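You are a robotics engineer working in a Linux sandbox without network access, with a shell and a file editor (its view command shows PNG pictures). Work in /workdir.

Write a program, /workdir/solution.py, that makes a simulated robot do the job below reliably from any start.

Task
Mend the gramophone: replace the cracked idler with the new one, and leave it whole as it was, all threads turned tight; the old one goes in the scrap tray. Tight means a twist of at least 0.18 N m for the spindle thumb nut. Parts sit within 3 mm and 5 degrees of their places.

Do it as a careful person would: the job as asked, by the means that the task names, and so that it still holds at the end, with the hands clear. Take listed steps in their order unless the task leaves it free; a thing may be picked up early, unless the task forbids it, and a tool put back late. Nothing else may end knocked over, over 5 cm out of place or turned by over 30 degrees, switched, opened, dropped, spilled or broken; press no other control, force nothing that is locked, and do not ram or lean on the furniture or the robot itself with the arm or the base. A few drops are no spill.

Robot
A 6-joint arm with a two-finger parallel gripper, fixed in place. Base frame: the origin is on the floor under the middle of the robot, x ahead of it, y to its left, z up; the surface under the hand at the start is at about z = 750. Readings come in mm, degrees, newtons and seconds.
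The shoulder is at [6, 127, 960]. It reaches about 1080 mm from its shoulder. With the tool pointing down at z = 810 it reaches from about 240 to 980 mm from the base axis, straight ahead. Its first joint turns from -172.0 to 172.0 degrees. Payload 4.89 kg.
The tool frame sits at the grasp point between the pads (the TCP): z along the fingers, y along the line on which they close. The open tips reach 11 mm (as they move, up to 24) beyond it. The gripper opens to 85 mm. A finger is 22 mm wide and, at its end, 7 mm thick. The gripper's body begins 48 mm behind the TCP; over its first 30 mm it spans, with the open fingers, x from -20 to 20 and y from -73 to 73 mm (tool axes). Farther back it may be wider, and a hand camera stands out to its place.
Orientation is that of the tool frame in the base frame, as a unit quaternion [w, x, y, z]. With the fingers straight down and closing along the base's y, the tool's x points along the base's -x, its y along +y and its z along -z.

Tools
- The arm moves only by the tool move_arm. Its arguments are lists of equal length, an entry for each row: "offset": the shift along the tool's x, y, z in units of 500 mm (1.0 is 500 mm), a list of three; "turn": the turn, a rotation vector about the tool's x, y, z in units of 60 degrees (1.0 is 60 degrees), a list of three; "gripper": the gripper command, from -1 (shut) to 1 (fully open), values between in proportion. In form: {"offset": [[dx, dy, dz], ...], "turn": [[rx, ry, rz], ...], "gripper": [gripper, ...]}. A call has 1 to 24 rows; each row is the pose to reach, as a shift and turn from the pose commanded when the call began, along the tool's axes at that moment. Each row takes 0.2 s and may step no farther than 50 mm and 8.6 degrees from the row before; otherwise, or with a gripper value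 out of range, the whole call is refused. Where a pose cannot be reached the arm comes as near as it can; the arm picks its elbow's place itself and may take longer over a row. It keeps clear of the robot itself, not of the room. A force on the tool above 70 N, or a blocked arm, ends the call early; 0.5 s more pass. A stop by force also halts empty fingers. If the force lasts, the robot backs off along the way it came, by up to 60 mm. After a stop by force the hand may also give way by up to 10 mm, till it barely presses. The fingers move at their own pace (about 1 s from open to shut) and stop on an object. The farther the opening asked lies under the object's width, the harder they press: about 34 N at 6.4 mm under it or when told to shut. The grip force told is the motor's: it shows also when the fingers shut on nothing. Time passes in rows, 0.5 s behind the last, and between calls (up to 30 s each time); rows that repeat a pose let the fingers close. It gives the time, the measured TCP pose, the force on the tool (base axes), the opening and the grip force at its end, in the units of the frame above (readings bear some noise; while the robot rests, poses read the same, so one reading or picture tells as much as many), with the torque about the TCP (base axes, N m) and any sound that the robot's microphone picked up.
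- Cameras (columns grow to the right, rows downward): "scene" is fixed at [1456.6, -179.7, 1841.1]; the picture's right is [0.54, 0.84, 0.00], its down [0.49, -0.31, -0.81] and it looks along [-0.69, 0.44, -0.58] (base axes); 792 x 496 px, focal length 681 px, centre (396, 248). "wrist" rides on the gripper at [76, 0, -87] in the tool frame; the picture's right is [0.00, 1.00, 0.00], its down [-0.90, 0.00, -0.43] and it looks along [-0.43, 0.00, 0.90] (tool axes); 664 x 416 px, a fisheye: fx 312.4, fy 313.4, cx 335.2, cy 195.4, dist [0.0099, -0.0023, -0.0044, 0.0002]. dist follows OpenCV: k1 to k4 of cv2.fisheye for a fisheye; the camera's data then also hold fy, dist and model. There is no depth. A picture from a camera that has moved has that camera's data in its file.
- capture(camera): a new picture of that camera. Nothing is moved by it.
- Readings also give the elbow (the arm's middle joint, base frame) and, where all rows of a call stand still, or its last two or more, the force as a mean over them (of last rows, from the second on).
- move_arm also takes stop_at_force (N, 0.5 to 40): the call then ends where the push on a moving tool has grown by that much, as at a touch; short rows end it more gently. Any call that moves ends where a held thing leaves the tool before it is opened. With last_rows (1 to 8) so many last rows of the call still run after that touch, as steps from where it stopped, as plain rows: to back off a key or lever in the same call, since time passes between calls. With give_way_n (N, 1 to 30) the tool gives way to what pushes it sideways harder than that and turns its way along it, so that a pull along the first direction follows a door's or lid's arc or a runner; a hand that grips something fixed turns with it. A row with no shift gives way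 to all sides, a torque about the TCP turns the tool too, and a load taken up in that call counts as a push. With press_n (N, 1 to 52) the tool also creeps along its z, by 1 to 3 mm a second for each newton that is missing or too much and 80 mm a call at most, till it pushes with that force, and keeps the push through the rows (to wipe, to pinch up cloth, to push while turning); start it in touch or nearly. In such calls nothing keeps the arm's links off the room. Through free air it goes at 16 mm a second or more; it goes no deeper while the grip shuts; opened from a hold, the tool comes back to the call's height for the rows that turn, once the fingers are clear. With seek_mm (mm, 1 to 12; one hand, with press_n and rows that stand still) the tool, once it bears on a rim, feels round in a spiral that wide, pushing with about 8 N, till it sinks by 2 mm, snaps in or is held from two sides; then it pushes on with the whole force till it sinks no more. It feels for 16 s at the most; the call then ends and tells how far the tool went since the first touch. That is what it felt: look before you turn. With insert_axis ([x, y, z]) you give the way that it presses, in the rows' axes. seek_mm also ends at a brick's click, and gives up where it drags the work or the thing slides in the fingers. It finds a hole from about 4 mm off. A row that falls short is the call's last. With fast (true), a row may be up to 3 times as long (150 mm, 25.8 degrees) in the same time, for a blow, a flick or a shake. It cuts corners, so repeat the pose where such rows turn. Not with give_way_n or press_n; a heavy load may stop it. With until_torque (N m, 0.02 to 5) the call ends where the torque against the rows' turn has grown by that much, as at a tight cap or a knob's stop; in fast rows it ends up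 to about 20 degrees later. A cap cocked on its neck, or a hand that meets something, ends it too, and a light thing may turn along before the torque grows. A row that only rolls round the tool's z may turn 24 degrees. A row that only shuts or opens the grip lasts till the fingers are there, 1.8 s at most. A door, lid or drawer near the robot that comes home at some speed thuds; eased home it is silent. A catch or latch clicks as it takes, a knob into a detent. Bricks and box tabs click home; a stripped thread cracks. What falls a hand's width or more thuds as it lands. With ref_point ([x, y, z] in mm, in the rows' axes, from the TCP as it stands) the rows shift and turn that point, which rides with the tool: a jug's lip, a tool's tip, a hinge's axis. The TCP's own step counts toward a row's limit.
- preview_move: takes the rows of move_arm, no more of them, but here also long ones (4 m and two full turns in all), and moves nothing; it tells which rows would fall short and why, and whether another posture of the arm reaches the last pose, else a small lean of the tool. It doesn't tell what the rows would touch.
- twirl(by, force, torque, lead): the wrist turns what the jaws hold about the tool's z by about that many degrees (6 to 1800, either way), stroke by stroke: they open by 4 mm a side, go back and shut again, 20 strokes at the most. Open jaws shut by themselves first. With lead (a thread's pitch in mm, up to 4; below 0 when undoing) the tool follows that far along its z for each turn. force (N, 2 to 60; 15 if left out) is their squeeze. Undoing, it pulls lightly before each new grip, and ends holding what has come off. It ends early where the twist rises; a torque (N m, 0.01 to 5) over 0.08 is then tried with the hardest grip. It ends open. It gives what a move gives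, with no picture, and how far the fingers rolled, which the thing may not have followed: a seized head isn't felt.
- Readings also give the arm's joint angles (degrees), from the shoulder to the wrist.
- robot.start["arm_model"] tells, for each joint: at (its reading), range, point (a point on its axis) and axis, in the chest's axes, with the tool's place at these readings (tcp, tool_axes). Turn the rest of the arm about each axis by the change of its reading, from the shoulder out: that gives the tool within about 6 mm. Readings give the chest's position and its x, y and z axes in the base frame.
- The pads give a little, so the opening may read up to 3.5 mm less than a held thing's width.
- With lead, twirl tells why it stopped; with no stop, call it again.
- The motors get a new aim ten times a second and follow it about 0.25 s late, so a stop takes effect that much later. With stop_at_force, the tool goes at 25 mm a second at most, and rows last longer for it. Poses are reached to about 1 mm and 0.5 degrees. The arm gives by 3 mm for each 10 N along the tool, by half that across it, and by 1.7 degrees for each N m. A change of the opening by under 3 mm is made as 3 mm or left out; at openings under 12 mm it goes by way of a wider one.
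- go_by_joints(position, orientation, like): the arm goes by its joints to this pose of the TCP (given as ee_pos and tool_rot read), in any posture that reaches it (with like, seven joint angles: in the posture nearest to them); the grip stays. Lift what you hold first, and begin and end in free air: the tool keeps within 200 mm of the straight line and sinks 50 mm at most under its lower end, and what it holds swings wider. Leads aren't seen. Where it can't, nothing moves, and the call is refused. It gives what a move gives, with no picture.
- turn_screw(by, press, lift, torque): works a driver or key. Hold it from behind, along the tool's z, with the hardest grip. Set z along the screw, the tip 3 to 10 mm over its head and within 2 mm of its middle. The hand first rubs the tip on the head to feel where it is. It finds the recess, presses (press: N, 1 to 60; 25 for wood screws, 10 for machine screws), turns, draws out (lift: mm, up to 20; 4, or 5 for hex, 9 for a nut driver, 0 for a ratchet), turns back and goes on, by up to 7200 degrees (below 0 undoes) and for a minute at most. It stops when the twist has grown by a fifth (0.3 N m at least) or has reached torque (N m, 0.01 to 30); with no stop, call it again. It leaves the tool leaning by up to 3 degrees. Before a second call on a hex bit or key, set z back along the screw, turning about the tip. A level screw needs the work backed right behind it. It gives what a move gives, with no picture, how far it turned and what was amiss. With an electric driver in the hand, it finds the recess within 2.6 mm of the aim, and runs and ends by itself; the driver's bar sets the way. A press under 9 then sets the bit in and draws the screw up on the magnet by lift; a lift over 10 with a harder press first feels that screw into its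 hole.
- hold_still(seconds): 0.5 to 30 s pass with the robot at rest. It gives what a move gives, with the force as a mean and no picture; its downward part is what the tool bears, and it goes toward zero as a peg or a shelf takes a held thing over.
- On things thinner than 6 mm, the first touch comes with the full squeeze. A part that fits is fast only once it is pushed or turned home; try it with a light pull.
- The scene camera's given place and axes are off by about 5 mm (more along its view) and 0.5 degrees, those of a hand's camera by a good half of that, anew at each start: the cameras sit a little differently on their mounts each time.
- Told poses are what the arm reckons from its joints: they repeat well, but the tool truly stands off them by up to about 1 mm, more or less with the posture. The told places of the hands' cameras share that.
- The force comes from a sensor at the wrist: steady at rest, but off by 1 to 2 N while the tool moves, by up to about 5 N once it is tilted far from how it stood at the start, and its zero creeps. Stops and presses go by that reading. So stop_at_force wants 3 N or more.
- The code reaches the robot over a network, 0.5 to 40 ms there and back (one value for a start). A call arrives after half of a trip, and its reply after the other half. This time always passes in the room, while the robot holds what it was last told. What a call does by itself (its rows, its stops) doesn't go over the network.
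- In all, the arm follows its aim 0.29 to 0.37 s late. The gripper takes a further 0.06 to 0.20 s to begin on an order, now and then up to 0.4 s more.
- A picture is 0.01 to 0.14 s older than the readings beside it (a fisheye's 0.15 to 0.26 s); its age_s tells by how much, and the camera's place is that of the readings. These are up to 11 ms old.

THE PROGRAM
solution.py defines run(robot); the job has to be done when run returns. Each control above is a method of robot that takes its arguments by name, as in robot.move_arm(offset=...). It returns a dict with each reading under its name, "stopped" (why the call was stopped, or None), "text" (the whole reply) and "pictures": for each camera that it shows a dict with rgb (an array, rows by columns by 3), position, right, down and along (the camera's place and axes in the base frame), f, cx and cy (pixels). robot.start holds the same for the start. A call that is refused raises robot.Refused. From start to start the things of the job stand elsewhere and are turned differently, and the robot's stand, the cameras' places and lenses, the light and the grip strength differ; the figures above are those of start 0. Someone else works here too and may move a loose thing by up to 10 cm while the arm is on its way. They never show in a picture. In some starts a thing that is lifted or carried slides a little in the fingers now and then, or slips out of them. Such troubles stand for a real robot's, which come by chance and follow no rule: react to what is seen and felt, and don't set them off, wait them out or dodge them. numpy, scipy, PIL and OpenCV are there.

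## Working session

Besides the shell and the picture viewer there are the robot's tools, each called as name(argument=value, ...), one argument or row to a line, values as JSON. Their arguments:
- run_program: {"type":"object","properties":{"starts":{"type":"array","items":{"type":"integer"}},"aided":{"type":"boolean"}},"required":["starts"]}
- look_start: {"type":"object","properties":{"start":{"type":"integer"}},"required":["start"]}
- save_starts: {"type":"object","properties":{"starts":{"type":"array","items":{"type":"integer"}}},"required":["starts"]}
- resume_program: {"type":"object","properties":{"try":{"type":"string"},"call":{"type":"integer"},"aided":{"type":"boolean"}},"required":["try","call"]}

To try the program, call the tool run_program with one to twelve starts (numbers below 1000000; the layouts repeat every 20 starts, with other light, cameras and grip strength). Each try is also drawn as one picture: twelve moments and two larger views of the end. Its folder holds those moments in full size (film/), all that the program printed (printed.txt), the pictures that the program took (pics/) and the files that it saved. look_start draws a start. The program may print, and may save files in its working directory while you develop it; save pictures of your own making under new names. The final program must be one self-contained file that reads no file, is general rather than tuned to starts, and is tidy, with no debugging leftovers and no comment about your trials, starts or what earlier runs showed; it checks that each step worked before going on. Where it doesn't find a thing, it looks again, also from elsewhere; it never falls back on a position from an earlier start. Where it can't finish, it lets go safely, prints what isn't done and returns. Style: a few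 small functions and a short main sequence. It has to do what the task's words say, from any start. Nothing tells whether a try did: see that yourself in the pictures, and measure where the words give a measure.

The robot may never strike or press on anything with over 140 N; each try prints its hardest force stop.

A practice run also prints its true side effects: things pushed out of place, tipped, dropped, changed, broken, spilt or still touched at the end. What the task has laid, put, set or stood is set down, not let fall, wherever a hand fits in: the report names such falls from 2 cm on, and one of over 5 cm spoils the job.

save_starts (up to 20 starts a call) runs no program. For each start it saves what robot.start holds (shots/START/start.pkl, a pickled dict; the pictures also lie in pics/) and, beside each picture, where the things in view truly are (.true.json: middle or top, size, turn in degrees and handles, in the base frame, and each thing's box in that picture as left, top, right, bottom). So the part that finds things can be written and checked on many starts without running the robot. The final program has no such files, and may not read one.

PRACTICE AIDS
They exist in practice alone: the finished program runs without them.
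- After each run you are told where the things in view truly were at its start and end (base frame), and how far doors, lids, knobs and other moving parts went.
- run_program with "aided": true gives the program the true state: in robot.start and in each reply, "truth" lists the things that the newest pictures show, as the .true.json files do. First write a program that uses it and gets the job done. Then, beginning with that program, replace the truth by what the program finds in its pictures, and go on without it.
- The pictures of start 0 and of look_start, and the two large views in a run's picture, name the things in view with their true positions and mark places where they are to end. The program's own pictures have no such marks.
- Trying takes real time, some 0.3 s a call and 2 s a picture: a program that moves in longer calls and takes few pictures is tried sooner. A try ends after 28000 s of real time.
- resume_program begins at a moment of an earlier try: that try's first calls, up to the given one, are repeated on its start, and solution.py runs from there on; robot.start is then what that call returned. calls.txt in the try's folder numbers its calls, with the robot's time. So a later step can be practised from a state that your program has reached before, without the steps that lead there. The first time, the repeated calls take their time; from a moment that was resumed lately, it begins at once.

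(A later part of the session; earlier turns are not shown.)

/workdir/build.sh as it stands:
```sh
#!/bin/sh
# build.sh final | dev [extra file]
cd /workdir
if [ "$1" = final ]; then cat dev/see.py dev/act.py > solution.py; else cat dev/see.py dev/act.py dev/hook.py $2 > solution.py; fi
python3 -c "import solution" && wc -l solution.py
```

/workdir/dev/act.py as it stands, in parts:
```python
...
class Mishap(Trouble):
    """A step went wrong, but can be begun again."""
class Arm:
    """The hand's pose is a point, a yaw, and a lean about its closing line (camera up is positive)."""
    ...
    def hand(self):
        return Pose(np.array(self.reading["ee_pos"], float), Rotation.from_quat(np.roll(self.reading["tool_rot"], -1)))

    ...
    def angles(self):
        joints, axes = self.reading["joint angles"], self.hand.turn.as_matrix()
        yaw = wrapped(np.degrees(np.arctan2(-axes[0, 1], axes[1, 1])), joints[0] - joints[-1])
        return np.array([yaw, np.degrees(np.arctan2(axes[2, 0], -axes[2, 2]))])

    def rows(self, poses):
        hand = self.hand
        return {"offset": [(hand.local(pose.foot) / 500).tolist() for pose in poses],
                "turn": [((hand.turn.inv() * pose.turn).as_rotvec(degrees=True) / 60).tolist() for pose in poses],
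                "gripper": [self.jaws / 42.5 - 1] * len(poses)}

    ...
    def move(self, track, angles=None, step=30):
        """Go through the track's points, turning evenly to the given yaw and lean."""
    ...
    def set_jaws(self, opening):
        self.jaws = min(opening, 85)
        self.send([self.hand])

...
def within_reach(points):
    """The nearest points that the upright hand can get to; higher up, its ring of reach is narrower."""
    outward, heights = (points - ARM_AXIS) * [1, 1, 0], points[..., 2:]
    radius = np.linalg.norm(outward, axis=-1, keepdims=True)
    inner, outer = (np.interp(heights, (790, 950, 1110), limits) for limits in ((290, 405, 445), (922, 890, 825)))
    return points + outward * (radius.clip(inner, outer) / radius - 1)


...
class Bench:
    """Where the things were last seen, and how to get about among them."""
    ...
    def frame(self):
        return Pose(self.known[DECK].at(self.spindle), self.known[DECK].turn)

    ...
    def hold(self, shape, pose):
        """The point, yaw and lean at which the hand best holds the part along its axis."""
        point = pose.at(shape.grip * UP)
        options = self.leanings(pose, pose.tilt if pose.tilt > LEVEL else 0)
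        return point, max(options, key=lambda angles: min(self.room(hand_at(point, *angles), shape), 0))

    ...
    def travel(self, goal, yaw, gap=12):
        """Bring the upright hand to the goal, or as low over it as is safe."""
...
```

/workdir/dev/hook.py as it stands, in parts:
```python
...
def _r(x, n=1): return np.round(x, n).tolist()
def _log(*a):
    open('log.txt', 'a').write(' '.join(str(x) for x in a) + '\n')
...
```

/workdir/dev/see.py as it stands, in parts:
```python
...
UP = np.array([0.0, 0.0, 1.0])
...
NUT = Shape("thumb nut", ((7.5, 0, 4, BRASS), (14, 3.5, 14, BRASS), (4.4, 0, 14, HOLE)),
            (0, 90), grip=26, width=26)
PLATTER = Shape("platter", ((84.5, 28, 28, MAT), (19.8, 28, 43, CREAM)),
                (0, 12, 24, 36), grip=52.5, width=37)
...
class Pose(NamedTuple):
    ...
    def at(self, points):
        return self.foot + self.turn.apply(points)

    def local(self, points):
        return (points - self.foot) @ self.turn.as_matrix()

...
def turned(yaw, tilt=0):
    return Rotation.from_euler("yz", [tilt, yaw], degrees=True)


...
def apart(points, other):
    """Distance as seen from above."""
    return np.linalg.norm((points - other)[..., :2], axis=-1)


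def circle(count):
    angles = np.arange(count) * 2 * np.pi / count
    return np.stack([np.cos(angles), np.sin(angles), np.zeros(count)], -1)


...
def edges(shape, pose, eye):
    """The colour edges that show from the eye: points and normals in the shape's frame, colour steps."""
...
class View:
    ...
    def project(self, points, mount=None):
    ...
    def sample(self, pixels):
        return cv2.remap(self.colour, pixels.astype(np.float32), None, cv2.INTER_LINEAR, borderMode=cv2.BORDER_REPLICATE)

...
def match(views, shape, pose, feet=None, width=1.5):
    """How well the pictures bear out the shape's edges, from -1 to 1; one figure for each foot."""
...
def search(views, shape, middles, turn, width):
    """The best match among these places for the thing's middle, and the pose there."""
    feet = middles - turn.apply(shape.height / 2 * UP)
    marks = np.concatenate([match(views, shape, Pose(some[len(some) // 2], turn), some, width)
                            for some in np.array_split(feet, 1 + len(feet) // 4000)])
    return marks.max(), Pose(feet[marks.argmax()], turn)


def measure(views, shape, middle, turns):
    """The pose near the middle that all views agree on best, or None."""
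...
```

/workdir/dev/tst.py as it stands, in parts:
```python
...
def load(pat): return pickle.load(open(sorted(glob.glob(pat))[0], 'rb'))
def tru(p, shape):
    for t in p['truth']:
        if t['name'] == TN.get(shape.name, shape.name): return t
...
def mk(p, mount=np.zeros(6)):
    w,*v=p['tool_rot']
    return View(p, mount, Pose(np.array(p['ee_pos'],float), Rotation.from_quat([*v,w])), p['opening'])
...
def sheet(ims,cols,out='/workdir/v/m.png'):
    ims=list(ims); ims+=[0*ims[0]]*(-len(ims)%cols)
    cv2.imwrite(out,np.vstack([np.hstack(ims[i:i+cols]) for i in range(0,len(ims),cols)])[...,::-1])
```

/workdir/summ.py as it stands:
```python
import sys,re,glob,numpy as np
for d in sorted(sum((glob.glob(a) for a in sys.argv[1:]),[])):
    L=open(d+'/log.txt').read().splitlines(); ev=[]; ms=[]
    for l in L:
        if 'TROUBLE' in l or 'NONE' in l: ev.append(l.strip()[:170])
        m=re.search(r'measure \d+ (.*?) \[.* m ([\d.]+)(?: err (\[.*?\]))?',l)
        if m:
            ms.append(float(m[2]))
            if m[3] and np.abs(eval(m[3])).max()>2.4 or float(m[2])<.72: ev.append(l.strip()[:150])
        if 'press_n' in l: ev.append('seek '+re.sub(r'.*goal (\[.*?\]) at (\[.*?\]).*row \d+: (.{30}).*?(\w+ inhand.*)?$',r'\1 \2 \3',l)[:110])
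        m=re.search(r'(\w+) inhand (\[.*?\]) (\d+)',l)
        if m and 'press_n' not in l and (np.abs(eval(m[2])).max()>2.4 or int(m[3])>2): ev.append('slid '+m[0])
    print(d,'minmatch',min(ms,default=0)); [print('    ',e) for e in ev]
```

```bash
cd /workdir && cut -c1-190 runs/023_start19/log.txt | grep -v "^reach_for\|fit1" | head -70; python3 summ.py 'runs/023_*'
```

```text
survey []
  mount [0.57, 1.37, -1.68, -0.06, -0.01, -0.02] spindle [191.1, 422.7, 817.0] [-29.6, -0.1, 0.0] err [0.1, -0.3, 0.5] true tilt 0 [1.4, 91.4, 181.4, 46.4, 136.4, -43.6]
  measure 9 scrap tray [459.6, 369.7, 762.4] tilt 0.0 m 1.0 err [-0.4, -1.3, 1.4] true tilt 0
  measure 12 new idler [406.7, 498.9, 759.8] tilt 0.0 m 0.93 err [0.7, -0.1, -1.2] true tilt 0
bring ['thumb nut', (-165, -80)]
  measure 15 thumb nut [191.2, 422.6, 865.7] tilt 0.0 m 0.96 err [0.2, -0.4, 0.7] true tilt 0
pick ['thumb nut']
  send 84.6 {'stop_at_force': 5} goal [191.2, 422.6, 891.7] at [191.3, 422.8, 891.4] op 46.4 F [0.0, -0.1, 0.3] 
twirl_nut [np.float64(48.74209967972594), -1, [0.6, 0.15, 0.15, 0.15, 0.15]]
  twirl 276.3 [189.6, 422.2, 904.3] -560.0 [-0.04, -0.08, -0.01] it has come off its thread and is still held
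put ['thumb nut', [28.1, 338.7, 761.0], None]
  send 290.2 {'stop_at_force': 5} goal [28.1, 338.7, 773.0] at [28.2, 338.8, 787.8] op 25.9 F [0.1, -0.3, 0.1] stopped in row 18: the force on the tool chan thumb nut inhand [1.2, 0.3, 0.8] 
  measure 18 thumb nut [28.1, 338.8, 761.0] tilt 0.0 m 0.94 err [1.1, -0.2, 0.0] true tilt 0
bring ['platter', (-205, 60)]
  measure 21 platter [191.2, 422.8, 822.2] tilt 0.5 m 0.99 err [0.0, -0.2, 0.7] true tilt 0
pick ['platter']
  send 330.6 {'stop_at_force': 5} goal [190.8, 422.8, 874.7] at [191.0, 423.0, 874.6] op 57.3 F [-0.5, 0.0, 1.4] 
put ['platter', [-15.4, 477.7, 761.0], None]
  send 343.5 {'stop_at_force': 5} goal [-15.4, 477.7, 799.5] at [-14.6, 477.6, 813.5] op 36.8 F [-0.2, 0.0, -1.8] stopped in row 22: the force on the tool chan platter inhand [0.3, 0.4, -0.5
  measure 24 platter [-14.8, 477.4, 760.9] tilt 0.1 m 0.84 err [0.2, -0.5, 0.4] true tilt 0
  measure 27 cracked idler [159.4, 377.8, 821.5] tilt 0.0 m 0.89 err [0.4, -0.2, -0.5] true tilt 0
bring ['cracked idler', [0.0, 0.0, 4.0], 'scrap tray']
  measure 30 scrap tray [459.3, 369.4, 762.3] tilt 0.0 m 1.0 err [-0.7, -1.6, 1.3] true tilt 0
  measure 33 cracked idler [159.3, 377.6, 821.8] tilt 0.0 m 0.89 err [0.3, -0.4, -0.2] true tilt 0
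pick ['cracked idler']
  send 419.5 {'stop_at_force': 5} goal [159.3, 377.6, 855.8] at [159.9, 378.3, 855.3] op 35.2 F [-0.5, 0.4, 0.5] 
put ['cracked idler', [459.3, 369.4, 766.3], 'scrap tray']
  send 434.2 {'stop_at_force': 5} goal [459.3, 369.4, 786.3] at [459.8, 369.1, 798.2] op 14.7 F [-0.2, 0.3, 1.3] stopped in row 17: the force on the tool chan cracked idler inhand [0.8, -0.2
  measure 37 scrap tray [460.0, 369.5, 761.8] tilt 0.0 m 1.0 err [-0.0, -1.5, 0.8] true tilt 0
  measure 40 cracked idler [459.4, 368.8, 764.7] tilt 0.0 m 0.96 err [0.4, -0.2, -0.3] true tilt 0
bring ['new idler', [-62.3, -44.2, 5.0], 'gramophone']
  measure 43 new idler [406.7, 498.9, 760.7] tilt 0.0 m 0.95 err [-0.3, -0.1, -0.3] true tilt 0
pick ['new idler']
  send 490.3 {'stop_at_force': 5} goal [406.7, 498.9, 794.7] at [406.6, 498.7, 794.4] op 34.9 F [-0.1, -0.2, 0.5] 
put ['new idler', [159.4, 377.8, 822.0], 'gramophone']
  send 505.5 {'stop_at_force': 5} goal [159.4, 377.8, 842.0] at [159.4, 378.1, 855.3] op 14.7 F [-0.3, -0.1, 1.3] stopped in row 21: the force on the tool chan new idler inhand [0.4, -0.2, -
  measure 47 new idler [159.6, 378.1, 821.6] tilt 0.0 m 0.9 err [0.6, 0.1, -0.4] true tilt 0
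bring ['platter', [-29.6, -0.1, 5.0], 'gramophone']
  measure 50 platter [-14.6, 477.3, 760.8] tilt 0.1 m 0.84 err [0.3, -0.7, 0.3] true tilt 0
pick ['platter']
  send 548.5 {'stop_at_force': 5} goal [-14.7, 477.3, 813.3] at [-14.2, 477.2, 813.4] op 57.0 F [-0.1, 0.0, 0.8] 
put ['platter', [191.1, 422.7, 822.0], 'gramophone']
  send 564.2 {'stop_at_force': 5} goal [191.1, 422.7, 860.5] at [191.3, 422.4, 876.3] op 36.8 F [-0.3, 0.1, -1.7] stopped in row 22: the force on the tool chan platter inhand [1.2, 0.4, -0.7
  measure 54 platter [190.7, 422.4, 822.3] tilt 0.4 m 0.99 err [0.6, -0.7, 0.8] true tilt 0
bring ['thumb nut', [-29.6, -0.1, 55.0], 'gramophone']
  measure 57 thumb nut [27.9, 338.7, 761.2] tilt 0.0 m 0.94 err [0.9, -0.3, 0.2] true tilt 0
pick ['thumb nut']
  send 603.1 {'stop_at_force': 5} goal [27.9, 338.7, 787.2] at [28.0, 338.1, 787.0] op 46.4 F [-0.4, 0.2, 1.0] 
TROUBLE in pick the fingers have no hold on the thumb nut
  measure 60 thumb nut [34.2, 396.4, 761.1] tilt 0.0 m 0.97 err [0.2, -0.6, 0.1] true tilt 0
pick ['thumb nut']
  send 625.9 {'stop_at_force': 5} goal [34.2, 396.4, 787.1] at [33.6, 396.2, 787.4] op 45.4 F [-0.3, -0.2, 0.9] 
put ['thumb nut', [191.1, 422.7, 872.0], 'gramophone']
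  send 638.0 {'stop_at_force': 5} goal [191.1, 422.7, 884.0] at [190.4, 422.8, 904.6] op 25.9 F [-1.2, -0.2, 1.2] stopped in row 8: the force on the tool chang thumb nut inhand [-0.6, 0.2, 2
  send 655.6 {'press_n': 8, 'seek_mm': 4} goal [190.4, 422.8, 904.6] at [189.6, 422.8, 899.7] op 25.9 F [-3.7, 6.1, -1.3]  thumb nut inhand [-0.3, 0.1, 1.7] 0
  measure 64 thumb nut [191.2, 423.0, 872.7] tilt 0.0 m 0.96 err [1.2, 0.0, 0.7] true tilt 0
  send 676.9 {'stop_at_force': 5} goal [191.2, 423.0, 898.7] at [191.0, 423.3, 898.4] op 46.1 F [-0.5, -0.4, 0.9] 
twirl_nut [np.float64(55.695646926308896), 1, [0.24, 0.24, 0.24, 0.24, 0.24]]
  twirl 843.8 [190.4, 423.1, 890.9] 186.0 [0.05, -0.04, 0.01] the twist at the wrist rose to the torque asked for
  measure 67 thumb nut [191.0, 423.0, 865.4] tilt 0.0 m 0.97 err [1.0, 0.0, 0.4] true tilt 0
  send 865.0 {'stop_at_force': 5} goal [190.6, 422.8, 1011.2] at [190.2, 422.7, 1011.3] op 81.3 F [-0.1, -0.6, 0.5] 
runs/023_start19 minmatch 0.84
     TROUBLE in pick the fingers have no hold on the thumb nut
     slid nut inhand [-0.6, 0.2, 2.6] 0
     seek   send 655.6 {'press_n': 8, 'seek_mm': 4} goal [190.4, 422.8, 904.6] at [189.6, 422.8, 899.7] op 25.9 F [-3.7,
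runs/023_start2 minmatch 0.83
     measure 30 scrap tray [663.7, 551.3, 761.8] tilt 0.0 m 1.0 err [-1.3, -2.7, 0.8] true tilt 0
     measure 37 scrap tray [663.7, 551.5, 762.2] tilt 0.0 m 1.0 err [-1.3, -2.5, 1.2] true tilt 0
     seek [362.8, 548.8, 869.4] [363.4, 549.6, 854.0] it sank and bears again, or is
     TROUBLE in pick the fingers have no hold on the thumb nut
```

```bash
cd /workdir && sed -i 's/radius = np.linalg.norm(outward, axis=-1, keepdims=True)$/radius = np.linalg.norm(outward, axis=-1, keepdims=True) + 1e-9/' dev/act.py && cat > dev/drop.py <<'EOF'

# ---- fault injection (practice only)
import os as _os, re as _re
_START = int(_re.search(r'start(\d+)', _os.getcwd())[1]) if 'start' in _os.getcwd() else 0
_RNG = np.random.default_rng(_START)
_MODE = MODE
_done = set()
_put0, _travel0, _sendd = put, Bench.travel, Arm.send
def put(bench, shape, foot, anchor=None):
    key = (shape.name, anchor and anchor.name)
    if key not in _done and (anchor or (shape.name, 'gramophone') not in _done and shape in (NUT, PLATTER)):
        _done.add(key)
        if _RNG.random() < _MODE.get(key, 0):
            arm = bench.arm; point, (yaw, _) = bench.hold(shape, Pose(foot))
            if _MODE['kind'] == 'carry':
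                frac = _RNG.uniform(0.1, 1.0)
                def send(self, poses, **o):
                    if apart(poses[-1].foot, self.hand.foot) < 30: return _sendd(self, poses, **o)
                    Arm.send = _sendd
                    k = max(1, int(frac * (len(poses) - 1))); rows = self.rows(poses[:k + 2])
                    rows['gripper'][k - 1:] = [(shape.width + 14) / 42.5 - 1] * len(rows['gripper'][k - 1:])
                    self.reading = self.robot.move_arm(**rows); self.held = None; self.jaws = shape.width + 14
                    raise Mishap('dropped on purpose')
                Arm.send = send
                try: bench.travel(point, yaw)
                finally:
                    Arm.send = _sendd; _log('DROP', key, round(frac, 2), _r(bench.frame.local(arm.hand.foot)))
            else:
                frac = _RNG.uniform(0.0, 1.0); goal = arm.hand.foot + frac * (point - arm.hand.foot)
                bench.travel(goal, 0, gap=_RNG.uniform(25, 45)); lean = _RNG.uniform(75, 100) if shape is not PLATTER else _RNG.uniform(15, 30)
                if shape is not PLATTER: arm.move([arm.hand.foot + max(0, 905 - arm.hand.foot[2]) * UP]) 
                arm.move([arm.hand.foot], (_RNG.choice([0, 180]) if 0 else 180 if bench.frame.local(arm.hand.foot)[0] > 60 else 0, 0)); arm.move([arm.hand.foot], (arm.angles[0], lean))
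                arm.held = None; arm.set_jaws(shape.width + 20); _log('DROP', key, round(lean), _r(bench.frame.local(arm.hand.foot)))
                raise Mishap('dropped on purpose')
    return _put0(bench, shape, foot, anchor)
EOF
cat > mkdrop.sh <<'EOF'
#!/bin/sh
cd /workdir; (echo "MODE = $1"; cat dev/drop.py) > /tmp/extra.py; ./build.sh dev /tmp/extra.py
EOF
chmod +x mkdrop.sh
./mkdrop.sh "{'kind':'carry',('thumb nut',None):1,('platter',None):.6,('cracked idler','scrap tray'):1,('new idler','gramophone'):1,('platter','gramophone'):.8,('thumb nut','gramophone'):1}"
cat > summ.py <<'EOF'
import sys,re,glob,numpy as np
for d in sorted(sum((glob.glob(a) for a in sys.argv[1:]),[])):
    L=open(d+'/log.txt').read().splitlines(); ev=[]; ms=[]; seek=[]; after=False
    for l in L:
        if 'TROUBLE' in l and 'purpose' not in l or 'NONE' in l or l.startswith(('DROP','turn_up','ease_off')): ev.append(l.strip()[:130]); after=True
        m=re.search(r'measure \d+ (.*?) \[.* tilt ([\d.]+) m ([\d.]+)(?: err (\[.*?\]))?',l)
        if m:
            ms.append(float(m[3]))
            if 'tray' not in m[1] and (after or m[4] and np.abs(eval(m[4])).max()>2.4) or float(m[3])<.72 or float(m[2])>3: ev.append(l.strip()[8:150]); after=False
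        if 'press_n' in l: seek.append((re.search(r'(\w+) inhand',l) or [0,'?'])[1])
        m=re.search(r'(\w+) inhand (\[.*?\]) (\d+)',l)
        if m and 'press_n' not in l and (np.abs(eval(m[2])).max()>3 or int(m[3])>2): ev.append('slid '+m[0])
    print(d,'minmatch',min(ms,default=0),'seek',seek); [print('    ',e) for e in ev]
EOF
```

```text
876 solution.py
```

run_program(
  starts=[0,1,3,4],
  aided=true,
)

```text
start 0: the program ran to its end; ended at 1134 s after 407 calls; force stops 0; side effects: none; picture: runs/024_start0/film.png
truly, at the start (base frame, mm): gramophone middle [255.0, 530.0, 819.0], turned -9.0 degrees; new idler middle [451.0, 570.0, 771.0], turned -9.0 degrees; gramophone platter middle [225.0, 535.0, 843.0], turned -9.0 degrees; spindle thumb nut middle [225.0, 535.0, 872.0], turned -9.0 degrees; scrap top [480.0, 433.0, 765.0], turned -9.0 degrees; scrap tray middle [480.0, 433.0, 770.0], turned -9.0 degrees; repair board middle [317.0, 540.0, 755.0], turned -9.0 degrees
truly, at the end (base frame, mm): gramophone middle [253.0, 530.0, 819.0], turned -9.0 degrees; gramophone platter middle [224.0, 534.0, 843.0], turned 171.0 degrees; spindle thumb nut middle [224.0, 535.0, 872.0], turned 115.0 degrees; cracked idler middle [479.0, 431.0, 775.0], turned -8.0 degrees; scrap top [481.0, 433.0, 765.0], turned -9.0 degrees; repair board middle [317.0, 540.0, 755.0], turned -9.0 degrees; scrap tray middle [481.0, 433.0, 770.0], turned -9.0 degrees; gramophone leaflet middle [375.0, 868.0, 883.0], turned -3.0 degrees; masa ball middle [101.0, 851.0, 783.0]
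truly, parts that move: nutcracker lever turns from -95 (shut) to 0 (open) degrees: -95 at the start, -95 to -95 on the way, -95 at the end
Starting the step again: dropped on purpose.
Starting the step again: dropped on purpose.
Starting the step again: dropped on purpose.
Starting the step again: dropped on purpose.
Starting the step again: dropped on purpose.
Starting the step again: dropped on purpose.
The gramophone is mended.

start 1: the program ran to its end; ended at 1263 s after 638 calls; force stops 0; side effects: cracker was pushed out of place; picture: runs/024_start1/film.png
truly, at the start (base frame, mm): gramophone middle [111.0, 599.0, 819.0], turned -7.0 degrees; new idler middle [306.0, 645.0, 771.0], turned -7.0 degrees; gramophone platter middle [81.0, 603.0, 843.0], turned -7.0 degrees; spindle thumb nut middle [81.0, 603.0, 872.0], turned -7.0 degrees; scrap top [340.0, 510.0, 765.0], turned -7.0 degrees; scrap tray middle [340.0, 510.0, 770.0], turned -7.0 degrees
truly, at the end (base frame, mm): gramophone middle [115.0, 595.0, 819.0], turned -5.0 degrees; new idler middle [306.0, 645.0, 771.0], turned -7.0 degrees; gramophone platter middle [85.0, 598.0, 843.0], turned -5.0 degrees; scrap top [340.0, 510.0, 765.0], turned -7.0 degrees; scrap tray middle [340.0, 510.0, 770.0], turned -7.0 degrees; repair board middle [173.0, 611.0, 755.0], turned -7.0 degrees; gramophone leaflet middle [277.0, 929.0, 883.0], turned -1.0 degrees; bean jug middle [571.0, 870.0, 792.0], turned 0.0 degrees; masa ball middle [1.0, 901.0, 783.0]
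truly, parts that move: nutcracker lever turns from -95 (shut) to 0 (open) degrees: -95 at the start, -95 to -95 on the way, -95 at the end; cherry stoner plunger slides from 0 (shut) to 34 (open) mm: -0 at the start, -0 to -0 on the way, -0 at the end
Starting the step again: dropped on purpose.
Starting the step again: the fingers can't get down round the thumb nut.
Starting the step again: the fingers can't get down round the thumb nut.
Starting the step again: the fingers can't get down round the thumb nut.
Starting the step again: the fingers can't get down round the thumb nut.
Starting the step again: the fingers can't get down round the thumb nut.
Starting the step again: the fingers can't get down round the thumb nut.
Starting the step again: the fingers can't get down round the thumb nut.
Starting the step again: the fingers have no hold on the thumb nut.
Starting the step again: the fingers have no hold on the thumb nut.
Starting the step again: the fingers can't get down round the thumb nut.
Stopped: the thumb nut can't be found. Not done: take off nut, take off platter, scrap cracked idler, fit new idler, put back platter, screw nut tight

start 3: the program ran to its end; ended at 1029 s after 385 calls; force stops 0; side effects: none; picture: runs/024_start3/film.png
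truly, at the start (base frame, mm): gramophone middle [151.0, 480.0, 819.0], turned -4.0 degrees; new idler middle [343.0, 538.0, 771.0], turned -4.0 degrees; gramophone platter middle [121.0, 482.0, 843.0], turned -4.0 degrees; spindle thumb nut middle [121.0, 482.0, 872.0], turned -4.0 degrees; scrap top [384.0, 405.0, 765.0], turned -4.0 degrees; repair board middle [212.0, 496.0, 755.0], turned -4.0 degrees; gramophone leaflet middle [280.0, 776.0, 883.0], turned -1.0 degrees
truly, at the end (base frame, mm): gramophone middle [149.0, 480.0, 819.0], turned -4.0 degrees; gramophone platter middle [120.0, 482.0, 843.0], turned 19.0 degrees; spindle thumb nut middle [120.0, 482.0, 872.0], turned -160.0 degrees; cracked idler middle [383.0, 403.0, 775.0], turned 20.0 degrees; scrap top [384.0, 405.0, 765.0], turned -4.0 degrees; repair board middle [212.0, 496.0, 755.0], turned -4.0 degrees; scrap tray middle [384.0, 405.0, 770.0], turned -4.0 degrees; gramophone leaflet middle [280.0, 776.0, 883.0], turned -1.0 degrees; masa ball middle [1.0, 801.0, 783.0]
truly, parts that move: nutcracker lever turns from -95 (shut) to 0 (open) degrees: -95 at the start, -95 to -95 on the way, -95 at the end
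Starting the step again: dropped on purpose.
Starting the step again: the platter slipped out of the fingers.
Starting the step again: dropped on purpose.
Starting the step again: dropped on purpose.
Starting the step again: dropped on purpose.
Starting the step again: dropped on purpose.
The gramophone is mended.

start 4: the program ran to its end; ended at 987 s after 371 calls; force stops 0; side effects: none; picture: runs/024_start4/film.png
truly, at the start (base frame, mm): gramophone middle [377.0, 559.0, 819.0], turned -2.0 degrees; new idler middle [567.0, 621.0, 771.0], turned -2.0 degrees; gramophone platter middle [347.0, 560.0, 843.0], turned -2.0 degrees; spindle thumb nut middle [347.0, 560.0, 872.0], turned -2.0 degrees; scrap top [612.0, 489.0, 765.0], turned -2.0 degrees
truly, at the end (base frame, mm): gramophone middle [377.0, 559.0, 819.0], turned -2.0 degrees; gramophone platter middle [347.0, 560.0, 843.0], turned -160.0 degrees; spindle thumb nut middle [347.0, 560.0, 872.0], turned 104.0 degrees; cracked idler middle [613.0, 488.0, 775.0], turned 8.0 degrees; scrap top [612.0, 489.0, 765.0], turned -2.0 degrees; repair board middle [437.0, 576.0, 755.0], turned -2.0 degrees; scrap tray middle [612.0, 489.0, 770.0], turned -2.0 degrees; gramophone leaflet middle [472.0, 924.0, 883.0], turned -1.0 degrees; masa ball middle [201.0, 901.0, 783.0]
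truly, parts that move: nutcracker lever turns from -95 (shut) to 0 (open) degrees: -95 at the start, -95 to -95 on the way, -95 at the end; cherry stoner plunger slides from 0 (shut) to 34 (open) mm: -0 at the start, -0 to -0 on the way, -0 at the end
Starting the step again: dropped on purpose.
Starting the step again: dropped on purpose.
Starting the step again: dropped on purpose.
Starting the step again: dropped on purpose.
Starting the step again: dropped on purpose.
The gramophone is mended.
```

```bash
cd /workdir && python3 summ.py 'runs/024_*' | cut -c1-170 | awk '{print} /start1 /{c=0}' | head -110
```

```text
runs/024_start0 minmatch 0.83 seek ['idler', 'platter', 'nut']
     DROP ('thumb nut', None) 0.34 [-51.9, -24.8, 82.2]
     18 thumb nut [184.9, 521.0, 851.3] tilt 0.0 m 0.98 err [-0.1, -1.0, 1.3] true tilt 0
     DROP ('platter', None) 0.11 [-54.3, 16.2, 124.7]
     27 platter [224.9, 533.7, 822.3] tilt 0.5 m 1.0 err [-0.3, -1.4, 0.8] true tilt 0
     DROP ('cracked idler', 'scrap tray') 0.92 [267.2, -63.0, 9.6]
     measure 42 scrap tray NONE [521.1, 425.1, 770.0] {'name': 'scrap tray', 'centre': [480.0, 433.0, 770.0], 'size': [120.0, 100.0, 18
     measure 45 scrap tray NONE [521.8, 426.1, 770.0] {'name': 'scrap tray', 'centre': [480.0, 433.0, 770.0], 'size': [120.0, 100.0, 18
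     51 cracked idler [438.8, 438.7, 772.2] tilt 18.2 m 0.87 err [-0.2, -0.9, -1.3] true tilt 20
     DROP ('new idler', 'gramophone') 0.76 [-8.3, -32.6, 105.0]
     64 new idler [260.3, 516.2, 816.0] tilt 0.0 m 0.95 err [0.3, -0.8, -1.0] true tilt 0
     DROP ('platter', 'gramophone') 0.94 [0.9, 1.0, 123.8]
     74 platter [160.6, 554.3, 828.7] tilt 19.4 m 0.99 err [-0.5, -1.6, 0.0] true tilt 20
     DROP ('thumb nut', 'gramophone') 0.1 [-130.9, -63.6, 38.5]
     84 thumb nut [50.2, 479.4, 761.7] tilt 0.0 m 0.91 err [0.2, -0.6, 0.7] true tilt 0
runs/024_start1 minmatch 0.55 seek []
     DROP ('thumb nut', None) 0.96 [-121.8, -59.3, 45.5]
     18 thumb nut [-41.6, 580.7, 772.0] tilt 86.9 m 0.59 err [0.4, 0.2, -1.6] true tilt 90
     turn_up ['thumb nut']
     TROUBLE in reach_for the fingers can't get down round the thumb nut
     TROUBLE in turn_up the fingers can't get down round the thumb nut
     measure 21 thumb nut NONE [-5.4, 684.5, 831.0] {'name': 'spindle thumb nut', 'centre': [-47.0, 577.0, 774.0], 'size': [26.0, 26.0,
     23 thumb nut [-41.4, 581.1, 772.2] tilt 88.4 m 0.61 err [-0.5, 0.6, -1.6] true tilt 90
     turn_up ['thumb nut']
     TROUBLE in reach_for the fingers can't get down round the thumb nut
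     TROUBLE in turn_up the fingers can't get down round the thumb nut
     measure 26 thumb nut NONE [-5.4, 684.7, 831.0] {'name': 'spindle thumb nut', 'centre': [-47.0, 577.0, 774.0], 'size': [26.0, 26.0,
     28 thumb nut [-41.5, 581.5, 771.1] tilt 90.5 m 0.58 err [-0.5, 1.0, -3.0] true tilt 90
     turn_up ['thumb nut']
     TROUBLE in reach_for the fingers can't get down round the thumb nut
     TROUBLE in turn_up the fingers can't get down round the thumb nut
     measure 31 thumb nut NONE [-11.1, 628.7, 831.0] {'name': 'spindle thumb nut', 'centre': [-47.0, 577.0, 774.0], 'size': [26.0, 26.0
     measure 33 thumb nut NONE [-41.1, 586.7, 768.0] {'name': 'spindle thumb nut', 'centre': [-47.0, 577.0, 774.0], 'size': [26.0, 26.0
     measure 36 thumb nut NONE [-15.7, 576.2, 831.0] {'name': 'spindle thumb nut', 'centre': [-47.0, 577.0, 774.0], 'size': [26.0, 26.0
     38 thumb nut [-41.4, 580.7, 773.3] tilt 88.8 m 0.57 err [-0.5, 0.2, -0.6] true tilt 90
     turn_up ['thumb nut']
     TROUBLE in reach_for the fingers can't get down round the thumb nut
     TROUBLE in turn_up the fingers can't get down round the thumb nut
     measure 41 thumb nut NONE [-8.6, 651.5, 831.0] {'name': 'spindle thumb nut', 'centre': [-47.0, 577.0, 774.0], 'size': [26.0, 26.0,
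     measure 43 thumb nut NONE [-47.6, 588.5, 768.0] {'name': 'spindle thumb nut', 'centre': [-47.0, 577.0, 774.0], 'size': [26.0, 26.0
     measure 46 thumb nut NONE [-15.7, 582.2, 831.0] {'name': 'spindle thumb nut', 'centre': [-47.0, 577.0, 774.0], 'size': [26.0, 26.0
     measure 48 thumb nut NONE [-9.7, 504.2, 775.0] {'name': 'spindle thumb nut', 'centre': [-47.0, 577.0, 774.0], 'size': [26.0, 26.0,
     50 thumb nut [-41.4, 580.7, 772.1] tilt 89.8 m 0.59 err [-0.5, 0.2, -1.9] true tilt 90
     turn_up ['thumb nut']
     TROUBLE in reach_for the fingers can't get down round the thumb nut
     TROUBLE in turn_up the fingers can't get down round the thumb nut
     measure 53 thumb nut NONE [-5.0, 684.2, 831.0] {'name': 'spindle thumb nut', 'centre': [-47.0, 577.0, 774.0], 'size': [26.0, 26.0,
     55 thumb nut [-41.2, 580.4, 773.5] tilt 90.1 m 0.55 err [-0.3, -0.1, -0.5] true tilt 90
     turn_up ['thumb nut']
     TROUBLE in reach_for the fingers can't get down round the thumb nut
     TROUBLE in turn_up the fingers can't get down round the thumb nut
     measure 58 thumb nut NONE [-5.2, 681.2, 831.0] {'name': 'spindle thumb nut', 'centre': [-47.0, 577.0, 774.0], 'size': [26.0, 26.0,
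     60 thumb nut [-40.8, 581.1, 771.3] tilt 89.7 m 0.62 err [0.1, 0.6, -2.6] true tilt 90
     turn_up ['thumb nut']
     TROUBLE in reach_for the fingers can't get down round the thumb nut
     TROUBLE in turn_up the fingers can't get down round the thumb nut
     measure 63 thumb nut NONE [-5.0, 679.1, 831.0] {'name': 'spindle thumb nut', 'centre': [-47.0, 577.0, 774.0], 'size': [26.0, 26.0,
     measure 65 thumb nut NONE [-53.0, 574.1, 768.0] {'name': 'spindle thumb nut', 'centre': [-47.0, 577.0, 774.0], 'size': [26.0, 26.0
     68 thumb nut [67.4, 607.7, 858.5] tilt 93.7 m 0.65 err [120.4, 27.3, 84.1] true tilt 90
     turn_up ['thumb nut']
     TROUBLE in turn_up the fingers have no hold on the thumb nut
     measure 71 thumb nut NONE [-6.9, 604.4, 831.0] {'name': 'spindle thumb nut', 'centre': [-47.0, 577.0, 774.0], 'size': [26.0, 26.0,
     measure 73 thumb nut NONE [77.1, 595.4, 872.0] {'name': 'spindle thumb nut', 'centre': [-47.0, 577.0, 774.0], 'size': [26.0, 26.0,
     76 thumb nut [67.1, 607.7, 859.3] tilt 94.2 m 0.64 err [120.1, 27.2, 84.8] true tilt 90
     turn_up ['thumb nut']
     TROUBLE in turn_up the fingers have no hold on the thumb nut
     measure 79 thumb nut NONE [-7.3, 605.3, 831.0] {'name': 'spindle thumb nut', 'centre': [-47.0, 577.0, 774.0], 'size': [26.0, 26.0,
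     measure 82 thumb nut NONE [62.3, 606.2, 879.0] {'name': 'spindle thumb nut', 'centre': [-47.0, 577.0, 774.0], 'size': [26.0, 26.0,
     measure 84 thumb nut NONE [-0.7, 498.2, 775.0] {'name': 'spindle thumb nut', 'centre': [-47.0, 577.0, 774.0], 'size': [26.0, 26.0,
     measure 86 thumb nut NONE [71.3, 489.2, 775.0] {'name': 'spindle thumb nut', 'centre': [-47.0, 577.0, 774.0], 'size': [26.0, 26.0,
     measure 89 thumb nut NONE [146.9, 528.0, 831.0] {'name': 'spindle thumb nut', 'centre': [-47.0, 577.0, 774.0], 'size': [26.0, 26.0
     measure 91 thumb nut NONE [176.9, 480.0, 775.0] {'name': 'spindle thumb nut', 'centre': [-47.0, 577.0, 774.0], 'size': [26.0, 26.0
     measure 93 thumb nut NONE [92.9, 591.0, 879.0] {'name': 'spindle thumb nut', 'centre': [-47.0, 577.0, 774.0], 'size': [26.0, 26.0,
     measure 96 thumb nut NONE [-212.6, 595.0, 775.0] {'name': 'spindle thumb nut', 'centre': [-47.0, 577.0, 774.0], 'size': [26.0, 26.
     98 thumb nut [-41.2, 580.8, 771.8] tilt 87.8 m 0.59 err [-0.3, 0.3, -1.9] true tilt 90
     turn_up ['thumb nut']
     TROUBLE in reach_for the fingers can't get down round the thumb nut
     TROUBLE in turn_up the fingers can't get down round the thumb nut
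     measure 101 thumb nut NONE [-8.1, 633.9, 831.0] {'name': 'spindle thumb nut', 'centre': [-47.0, 577.0, 774.0], 'size': [26.0, 26.0
     measure 103 thumb nut NONE [-38.1, 579.9, 768.0] {'name': 'spindle thumb nut', 'centre': [-47.0, 577.0, 774.0], 'size': [26.0, 26.
     measure 106 thumb nut NONE [62.3, 606.2, 879.0] {'name': 'spindle thumb nut', 'centre': [-47.0, 577.0, 774.0], 'size': [26.0, 26.0
     measure 108 thumb nut NONE [-48.7, 576.2, 775.0] {'name': 'spindle thumb nut', 'centre': [-47.0, 577.0, 774.0], 'size': [26.0, 26.
     measure 110 thumb nut NONE [-0.7, 498.2, 775.0] {'name': 'spindle thumb nut', 'centre': [-47.0, 577.0, 774.0], 'size': [26.0, 26.0
     measure 113 thumb nut NONE [-212.6, 595.0, 775.0] {'name': 'spindle thumb nut', 'centre': [-47.0, 577.0, 774.0], 'size': [26.0, 26
     measure 115 thumb nut NONE [-47.6, 577.0, 775.0] {'name': 'spindle thumb nut', 'centre': [-47.0, 577.0, 774.0], 'size': [26.0, 26.
     measure 117 thumb nut NONE [-254.6, 805.0, 768.0] {'name': 'spindle thumb nut', 'centre': [-47.0, 577.0, 774.0], 'size': [26.0, 26
     measure 120 thumb nut NONE [221.9, 531.0, 831.0] {'name': 'spindle thumb nut', 'centre': [-47.0, 577.0, 774.0], 'size': [26.0, 26.
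     measure 122 thumb nut NONE [188.9, 483.0, 775.0] {'name': 'spindle thumb nut', 'centre': [-47.0, 577.0, 774.0], 'size': [26.0, 26.
     measure 124 thumb nut NONE [299.9, 633.0, 782.5] {'name': 'spindle thumb nut', 'centre': [-47.0, 577.0, 774.0], 'size': [26.0, 26.
     measure 127 thumb nut NONE [240.6, 662.7, 831.0] {'name': 'spindle thumb nut', 'centre': [-47.0, 577.0, 774.0], 'size': [26.0, 26.
     measure 129 thumb nut NONE [306.6, 641.7, 794.5] {'name': 'spindle thumb nut', 'centre': [-47.0, 577.0, 774.0], 'size': [26.0, 26.
     measure 131 thumb nut NONE [228.6, 539.7, 831.0] {'name': 'spindle thumb nut', 'centre': [-47.0, 577.0, 774.0], 'size': [26.0, 26.
     measure 134 thumb nut NONE [-48.7, 576.2, 775.0] {'name': 'spindle thumb nut', 'centre': [-47.0, 577.0, 774.0], 'size': [26.0, 26.
     measure 136 thumb nut NONE [-0.7, 618.2, 864.0] {'name': 'spindle thumb nut', 'centre': [-47.0, 577.0, 774.0], 'size': [26.0, 26.0
     measure 138 thumb nut NONE [116.3, 507.2, 831.0] {'name': 'spindle thumb nut', 'centre': [-47.0, 577.0, 774.0], 'size': [26.0, 26.
     measure 141 thumb nut NONE [-248.6, 727.0, 775.0] {'name': 'spindle thumb nut', 'centre': [-47.0, 577.0, 774.0], 'size': [26.0, 26
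     measure 143 thumb nut NONE [-50.6, 580.0, 775.0] {'name': 'spindle thumb nut', 'centre': [-47.0, 577.0, 774.0], 'size': [26.0, 26.
     measure 145 thumb nut NONE [-248.6, 628.0, 768.0] {'name': 'spindle thumb nut', 'centre': [-47.0, 577.0, 774.0], 'size': [26.0, 26
     measure 148 thumb nut NONE [56.9, 510.0, 831.0] {'name': 'spindle thumb nut', 'centre': [-47.0, 577.0, 774.0], 'size': [26.0, 26.0
     measure 150 thumb nut NONE [308.9, 636.0, 782.5] {'name': 'spindle thumb nut', 'centre': [-47.0, 577.0, 774.0], 'size': [26.0, 26.
     measure 152 thumb nut NONE [296.9, 642.0, 782.5] {'name': 'spindle thumb nut', 'centre': [-47.0, 577.0, 774.0], 'size': [26.0, 26.
     measure 155 thumb nut NONE [315.6, 644.7, 782.5] {'name': 'spindle thumb nut', 'centre': [-47.0, 577.0, 774.0], 'size': [26.0, 26.
     measure 157 thumb nut NONE [330.6, 449.7, 775.0] {'name': 'spindle thumb nut', 'centre': [-47.0, 577.0, 774.0], 'size': [26.0, 26.
     measure 159 thumb nut NONE [309.6, 635.7, 782.5] {'name': 'spindle thumb nut', 'centre': [-47.0, 577.0, 774.0], 'size': [26.0, 26.
     measure 162 thumb nut NONE [-45.7, 579.2, 775.0] {'name': 'spindle thumb nut', 'centre': [-47.0, 577.0, 774.0], 'size': [26.0, 26.
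     measure 164 thumb nut NONE [-18.7, 579.2, 831.0] {'name': 'spindle thumb nut', 'centre': [-47.0, 577.0, 774.0], 'size': [26.0, 26.
     measure 167 thumb nut NONE [-50.6, 574.0, 775.0] {'name': 'spindle thumb nut', 'centre': [-47.0, 577.0, 774.0], 'size': [26.0, 26.
     measure 169 thumb nut NONE [-242.6, 631.0, 768.0] {'name': 'spindle thumb nut', 'centre': [-47.0, 577.0, 774.0], 'size': [26.0, 26
     measure 172 thumb nut NONE [308.9, 645.0, 794.5] {'name': 'spindle thumb nut', 'centre': [-47.0, 577.0, 774.0], 'size': [26.0, 26.
     measure 174 thumb nut NONE [284.9, 516.0, 793.8] {'name': 'spindle thumb nut', 'centre': [-47.0, 577.0, 774.0], 'size': [26.0, 26.
```

View /workdir/runs/024_start1/film.png

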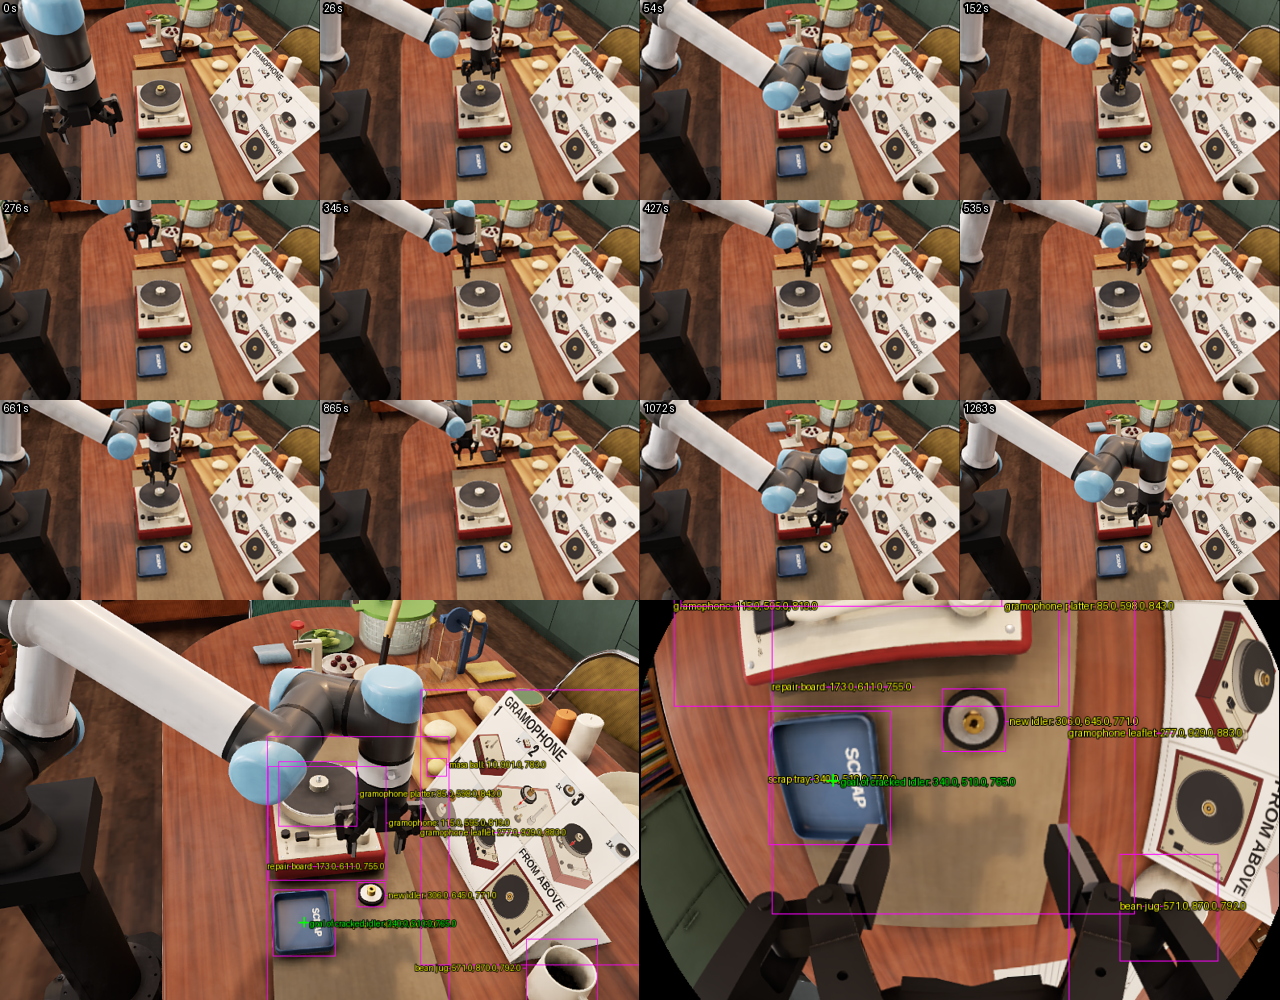

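```bash
cd /workdir && python3 summ.py 'runs/024_start[34]' | cut -c1-150; cat > /tmp/a.py <<'EOF'
exec(open('/workdir/dev/tst.py').read())
ims=[]
for n in (16,17,18,22,23,67,68):
    p=load(f'/workdir/runs/024_start1/{n:03d}.pkl'); v=mk(p,p['mount']); t=tru(p,NUT) or t
    c=np.array(t['centre'],float) if n<60 else np.array([74,605,860.])
    uv=v.project(c[None])[0]; half=np.linalg.norm(v.project(c[None]+30*v.axes[0])[0]-uv); sc=160/half
    A=np.array([[sc,0,160-sc*uv[0]],[0,sc,160-sc*uv[1]]]); ims.append(cv2.warpAffine(p['rgb'],A,(320,320),flags=cv2.INTER_CUBIC))
    print(n,t, p['ee_pos'])
p=load('/workdir/runs/024_start1/018.pkl'); ims.append(cv2.resize(p['rgb'][:,124:540],(320,320)))
sheet(ims,4)
EOF
python3 /tmp/a.py | cut -c1-250
```

```text
runs/024_start3 minmatch 0.86 seek []
     DROP ('thumb nut', None) 0.31 [-52.3, -25.0, 81.6]
     18 thumb nut [79.0, 465.1, 850.5] tilt 0.0 m 0.99 err [0.0, -0.9, 0.5] true tilt 0
     TROUBLE in put the platter slipped out of the fingers
     27 platter [3.9, 534.7, 797.6] tilt 25.4 m 0.98 err [-0.8, -1.2, -0.0] true tilt 26
     DROP ('cracked idler', 'scrap tray') 0.18 [51.4, -48.9, 64.2]
     45 cracked idler [123.6, 432.9, 827.9] tilt 27.2 m 0.95 err [-1.3, -1.1, -0.2] true tilt 28
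     DROP ('new idler', 'gramophone') 0.53 [53.2, -5.9, 83.9]
     58 new idler [215.1, 487.6, 816.1] tilt 0.0 m 0.98 err [-0.9, -0.4, -0.9] true tilt 0
     DROP ('platter', 'gramophone') 0.76 [-18.9, 5.2, 124.9]
     68 platter [56.0, 501.5, 829.3] tilt 19.4 m 0.98 err [-1.1, -1.0, -0.4] true tilt 20
     DROP ('thumb nut', 'gramophone') 0.45 [-75.0, -36.9, 71.4]
     78 thumb nut [-43.3, 466.5, 761.7] tilt 0.0 m 0.95 err [-0.3, -0.5, 0.7] true tilt 0
runs/024_start4 minmatch 0.75 seek ['idler', 'platter', 'nut']
     DROP ('thumb nut', None) 0.56 [-90.2, -43.6, 71.1]
     18 thumb nut [280.8, 529.7, 849.8] tilt 0.0 m 0.95 err [0.8, -0.3, 1.8] true tilt 2
     DROP ('cracked idler', 'scrap tray') 0.65 [207.0, -59.8, 45.0]
     42 cracked idler [504.5, 498.4, 816.5] tilt 12.6 m 0.75 err [0.7, 0.2, 0.2] true tilt 13
     DROP ('new idler', 'gramophone') 0.82 [-22.0, -39.0, 98.0]
     55 new idler [363.7, 539.9, 827.8] tilt 26.4 m 0.88 err [0.3, 0.3, -0.3] true tilt 27
     DROP ('platter', 'gramophone') 0.88 [-0.6, -0.3, 125.3]
     65 platter [330.1, 565.6, 846.4] tilt 20.0 m 0.96 err [0.2, 0.2, 0.6] true tilt 20
     DROP ('thumb nut', 'gramophone') 0.91 [0.5, 0.0, 97.4]
     75 thumb nut [317.3, 547.0, 851.5] tilt 0.0 m 0.96 err [1.3, -0.0, 1.5] true tilt 0
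16 {'name': 'spindle thumb nut', 'centre': [-48.0, 577.0, 774.0], 'size': [26.0, 26.0, 14.0], 'yaw': 130.0, 'tilt': 90, 'foot_top_z': [756.0, 792.0]} [-47.7, 559.1, 1005.9]
17 {'name': 'spindle thumb nut', 'centre': [-48.0, 577.0, 774.0], 'size': [26.0, 26.0, 14.0], 'yaw': 130.0, 'tilt': 90, 'foot_top_z': [756.0, 792.0]} [-50.1, 577.5, 877.0]
18 {'name': 'spindle thumb nut', 'centre': [-48.0, 577.0, 774.0], 'size': [26.0, 26.0, 14.0], 'yaw': 130.0, 'tilt': 90, 'foot_top_z': [756.0, 792.0]} [-50.6, 577.7, 876.7]
22 {'name': 'spindle thumb nut', 'centre': [-47.0, 577.0, 774.0], 'size': [26.0, 26.0, 14.0], 'yaw': 130.0, 'tilt': 90, 'foot_top_z': [756.0, 792.0]} [-54.0, 574.0, 871.3]
23 {'name': 'spindle thumb nut', 'centre': [-47.0, 577.0, 774.0], 'size': [26.0, 26.0, 14.0], 'yaw': 130.0, 'tilt': 90, 'foot_top_z': [756.0, 792.0]} [-53.2, 573.4, 870.4]
67 {'name': 'spindle thumb nut', 'centre': [-47.0, 577.0, 774.0], 'size': [26.0, 26.0, 14.0], 'yaw': 130.0, 'tilt': 90, 'foot_top_z': [756.0, 792.0]} [62.3, 606.1, 948.2]
68 {'name': 'spindle thumb nut', 'centre': [-47.0, 577.0, 774.0], 'size': [26.0, 26.0, 14.0], 'yaw': 130.0, 'tilt': 90, 'foot_top_z': [756.0, 792.0]} [62.4, 606.2, 948.4]
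```

View /workdir/v/m.png

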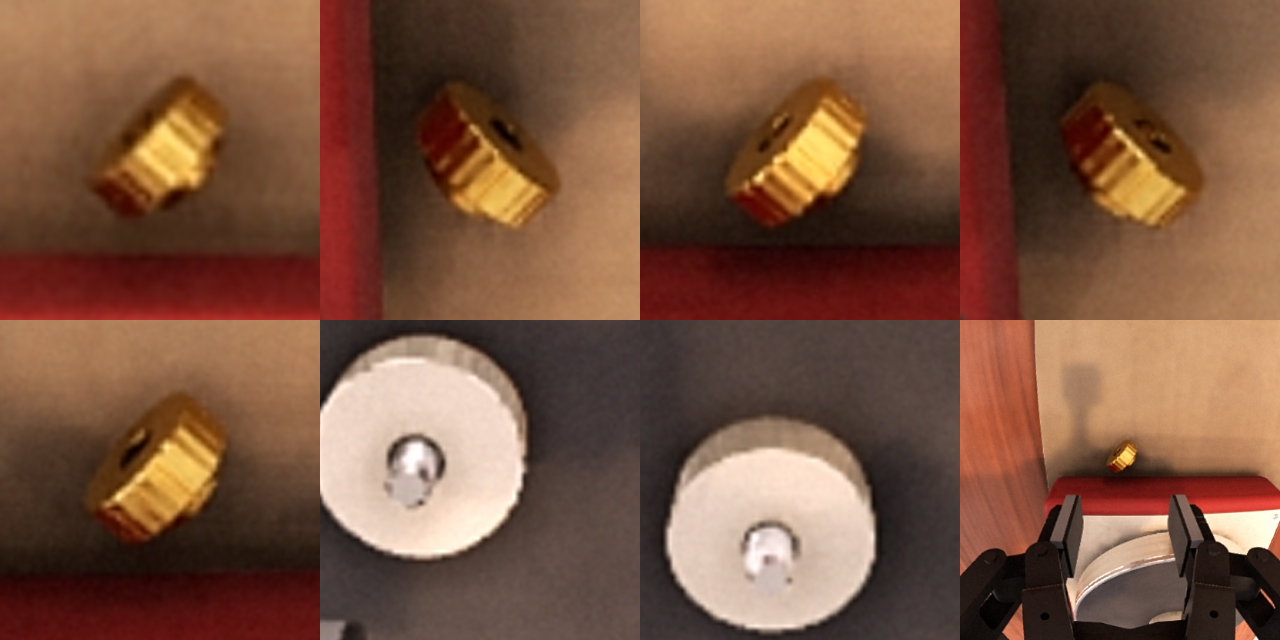

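```bash
cd /workdir && cat > /tmp/a.py <<'EOF'
exec(open('/workdir/dev/tst.py').read())
def turns(shape): return [turned(yaw, tilt) for tilt in shape.tilts for yaw in range(0, 360, 30 if tilt % 180 else 360)]
def draw2(view, shape, pose, size=320):
    pts,n,st=edges(shape,pose,view.eye); P=pose.at(pts); N=pose.turn.apply(n)*1.2; uv=view.project(P)
    ch=view.sample(view.project(P+N)[None])[0]-view.sample(view.project(P-N)[None])[0]
    ag=np.clip(1.5*np.einsum('ec,elc->le',ch,st).max(0),-1,1)
    c=(uv.max(0)+uv.min(0))/2; half=(uv.max(0)-uv.min(0)).max()*.7; sc=size/2/half
    im=cv2.warpAffine(view.camera['rgb'],np.array([[sc,0,size/2-sc*c[0]],[0,sc,size/2-sc*c[1]]]),(size,size),flags=cv2.INTER_CUBIC)
    for q,a in zip(uv,ag): cv2.circle(im,tuple(np.round((q-c)*sc+size/2).astype(int)),3,(0,255,0) if a>.7 else (0,160,255) if a>.3 else (255,0,255),-1)
    return im
ims=[]
for ns,mid in (((17,18),[-48,577,774]),((67,68),[62.3,606.2,872])):
    ps=[load(f'/workdir/runs/024_start1/{n:03d}.pkl') for n in ns]; vs=[mk(p,p['mount']) for p in ps]
    pose=measure(vs,NUT,np.array(mid,float),turns(NUT))
    if pose: print(pose.foot,pose.tilt,[match([v],NUT,pose,width=1.2) for v in vs]); ims+=[draw2(v,NUT,pose) for v in vs]
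    else: print(None)
sheet(ims,4)
EOF
python3 /tmp/a.py | cut -c1-250
```

```text
[-41.4 580.8 771.8] 86.89826574351109 [array([0.6]), array([0.6])]
None
```

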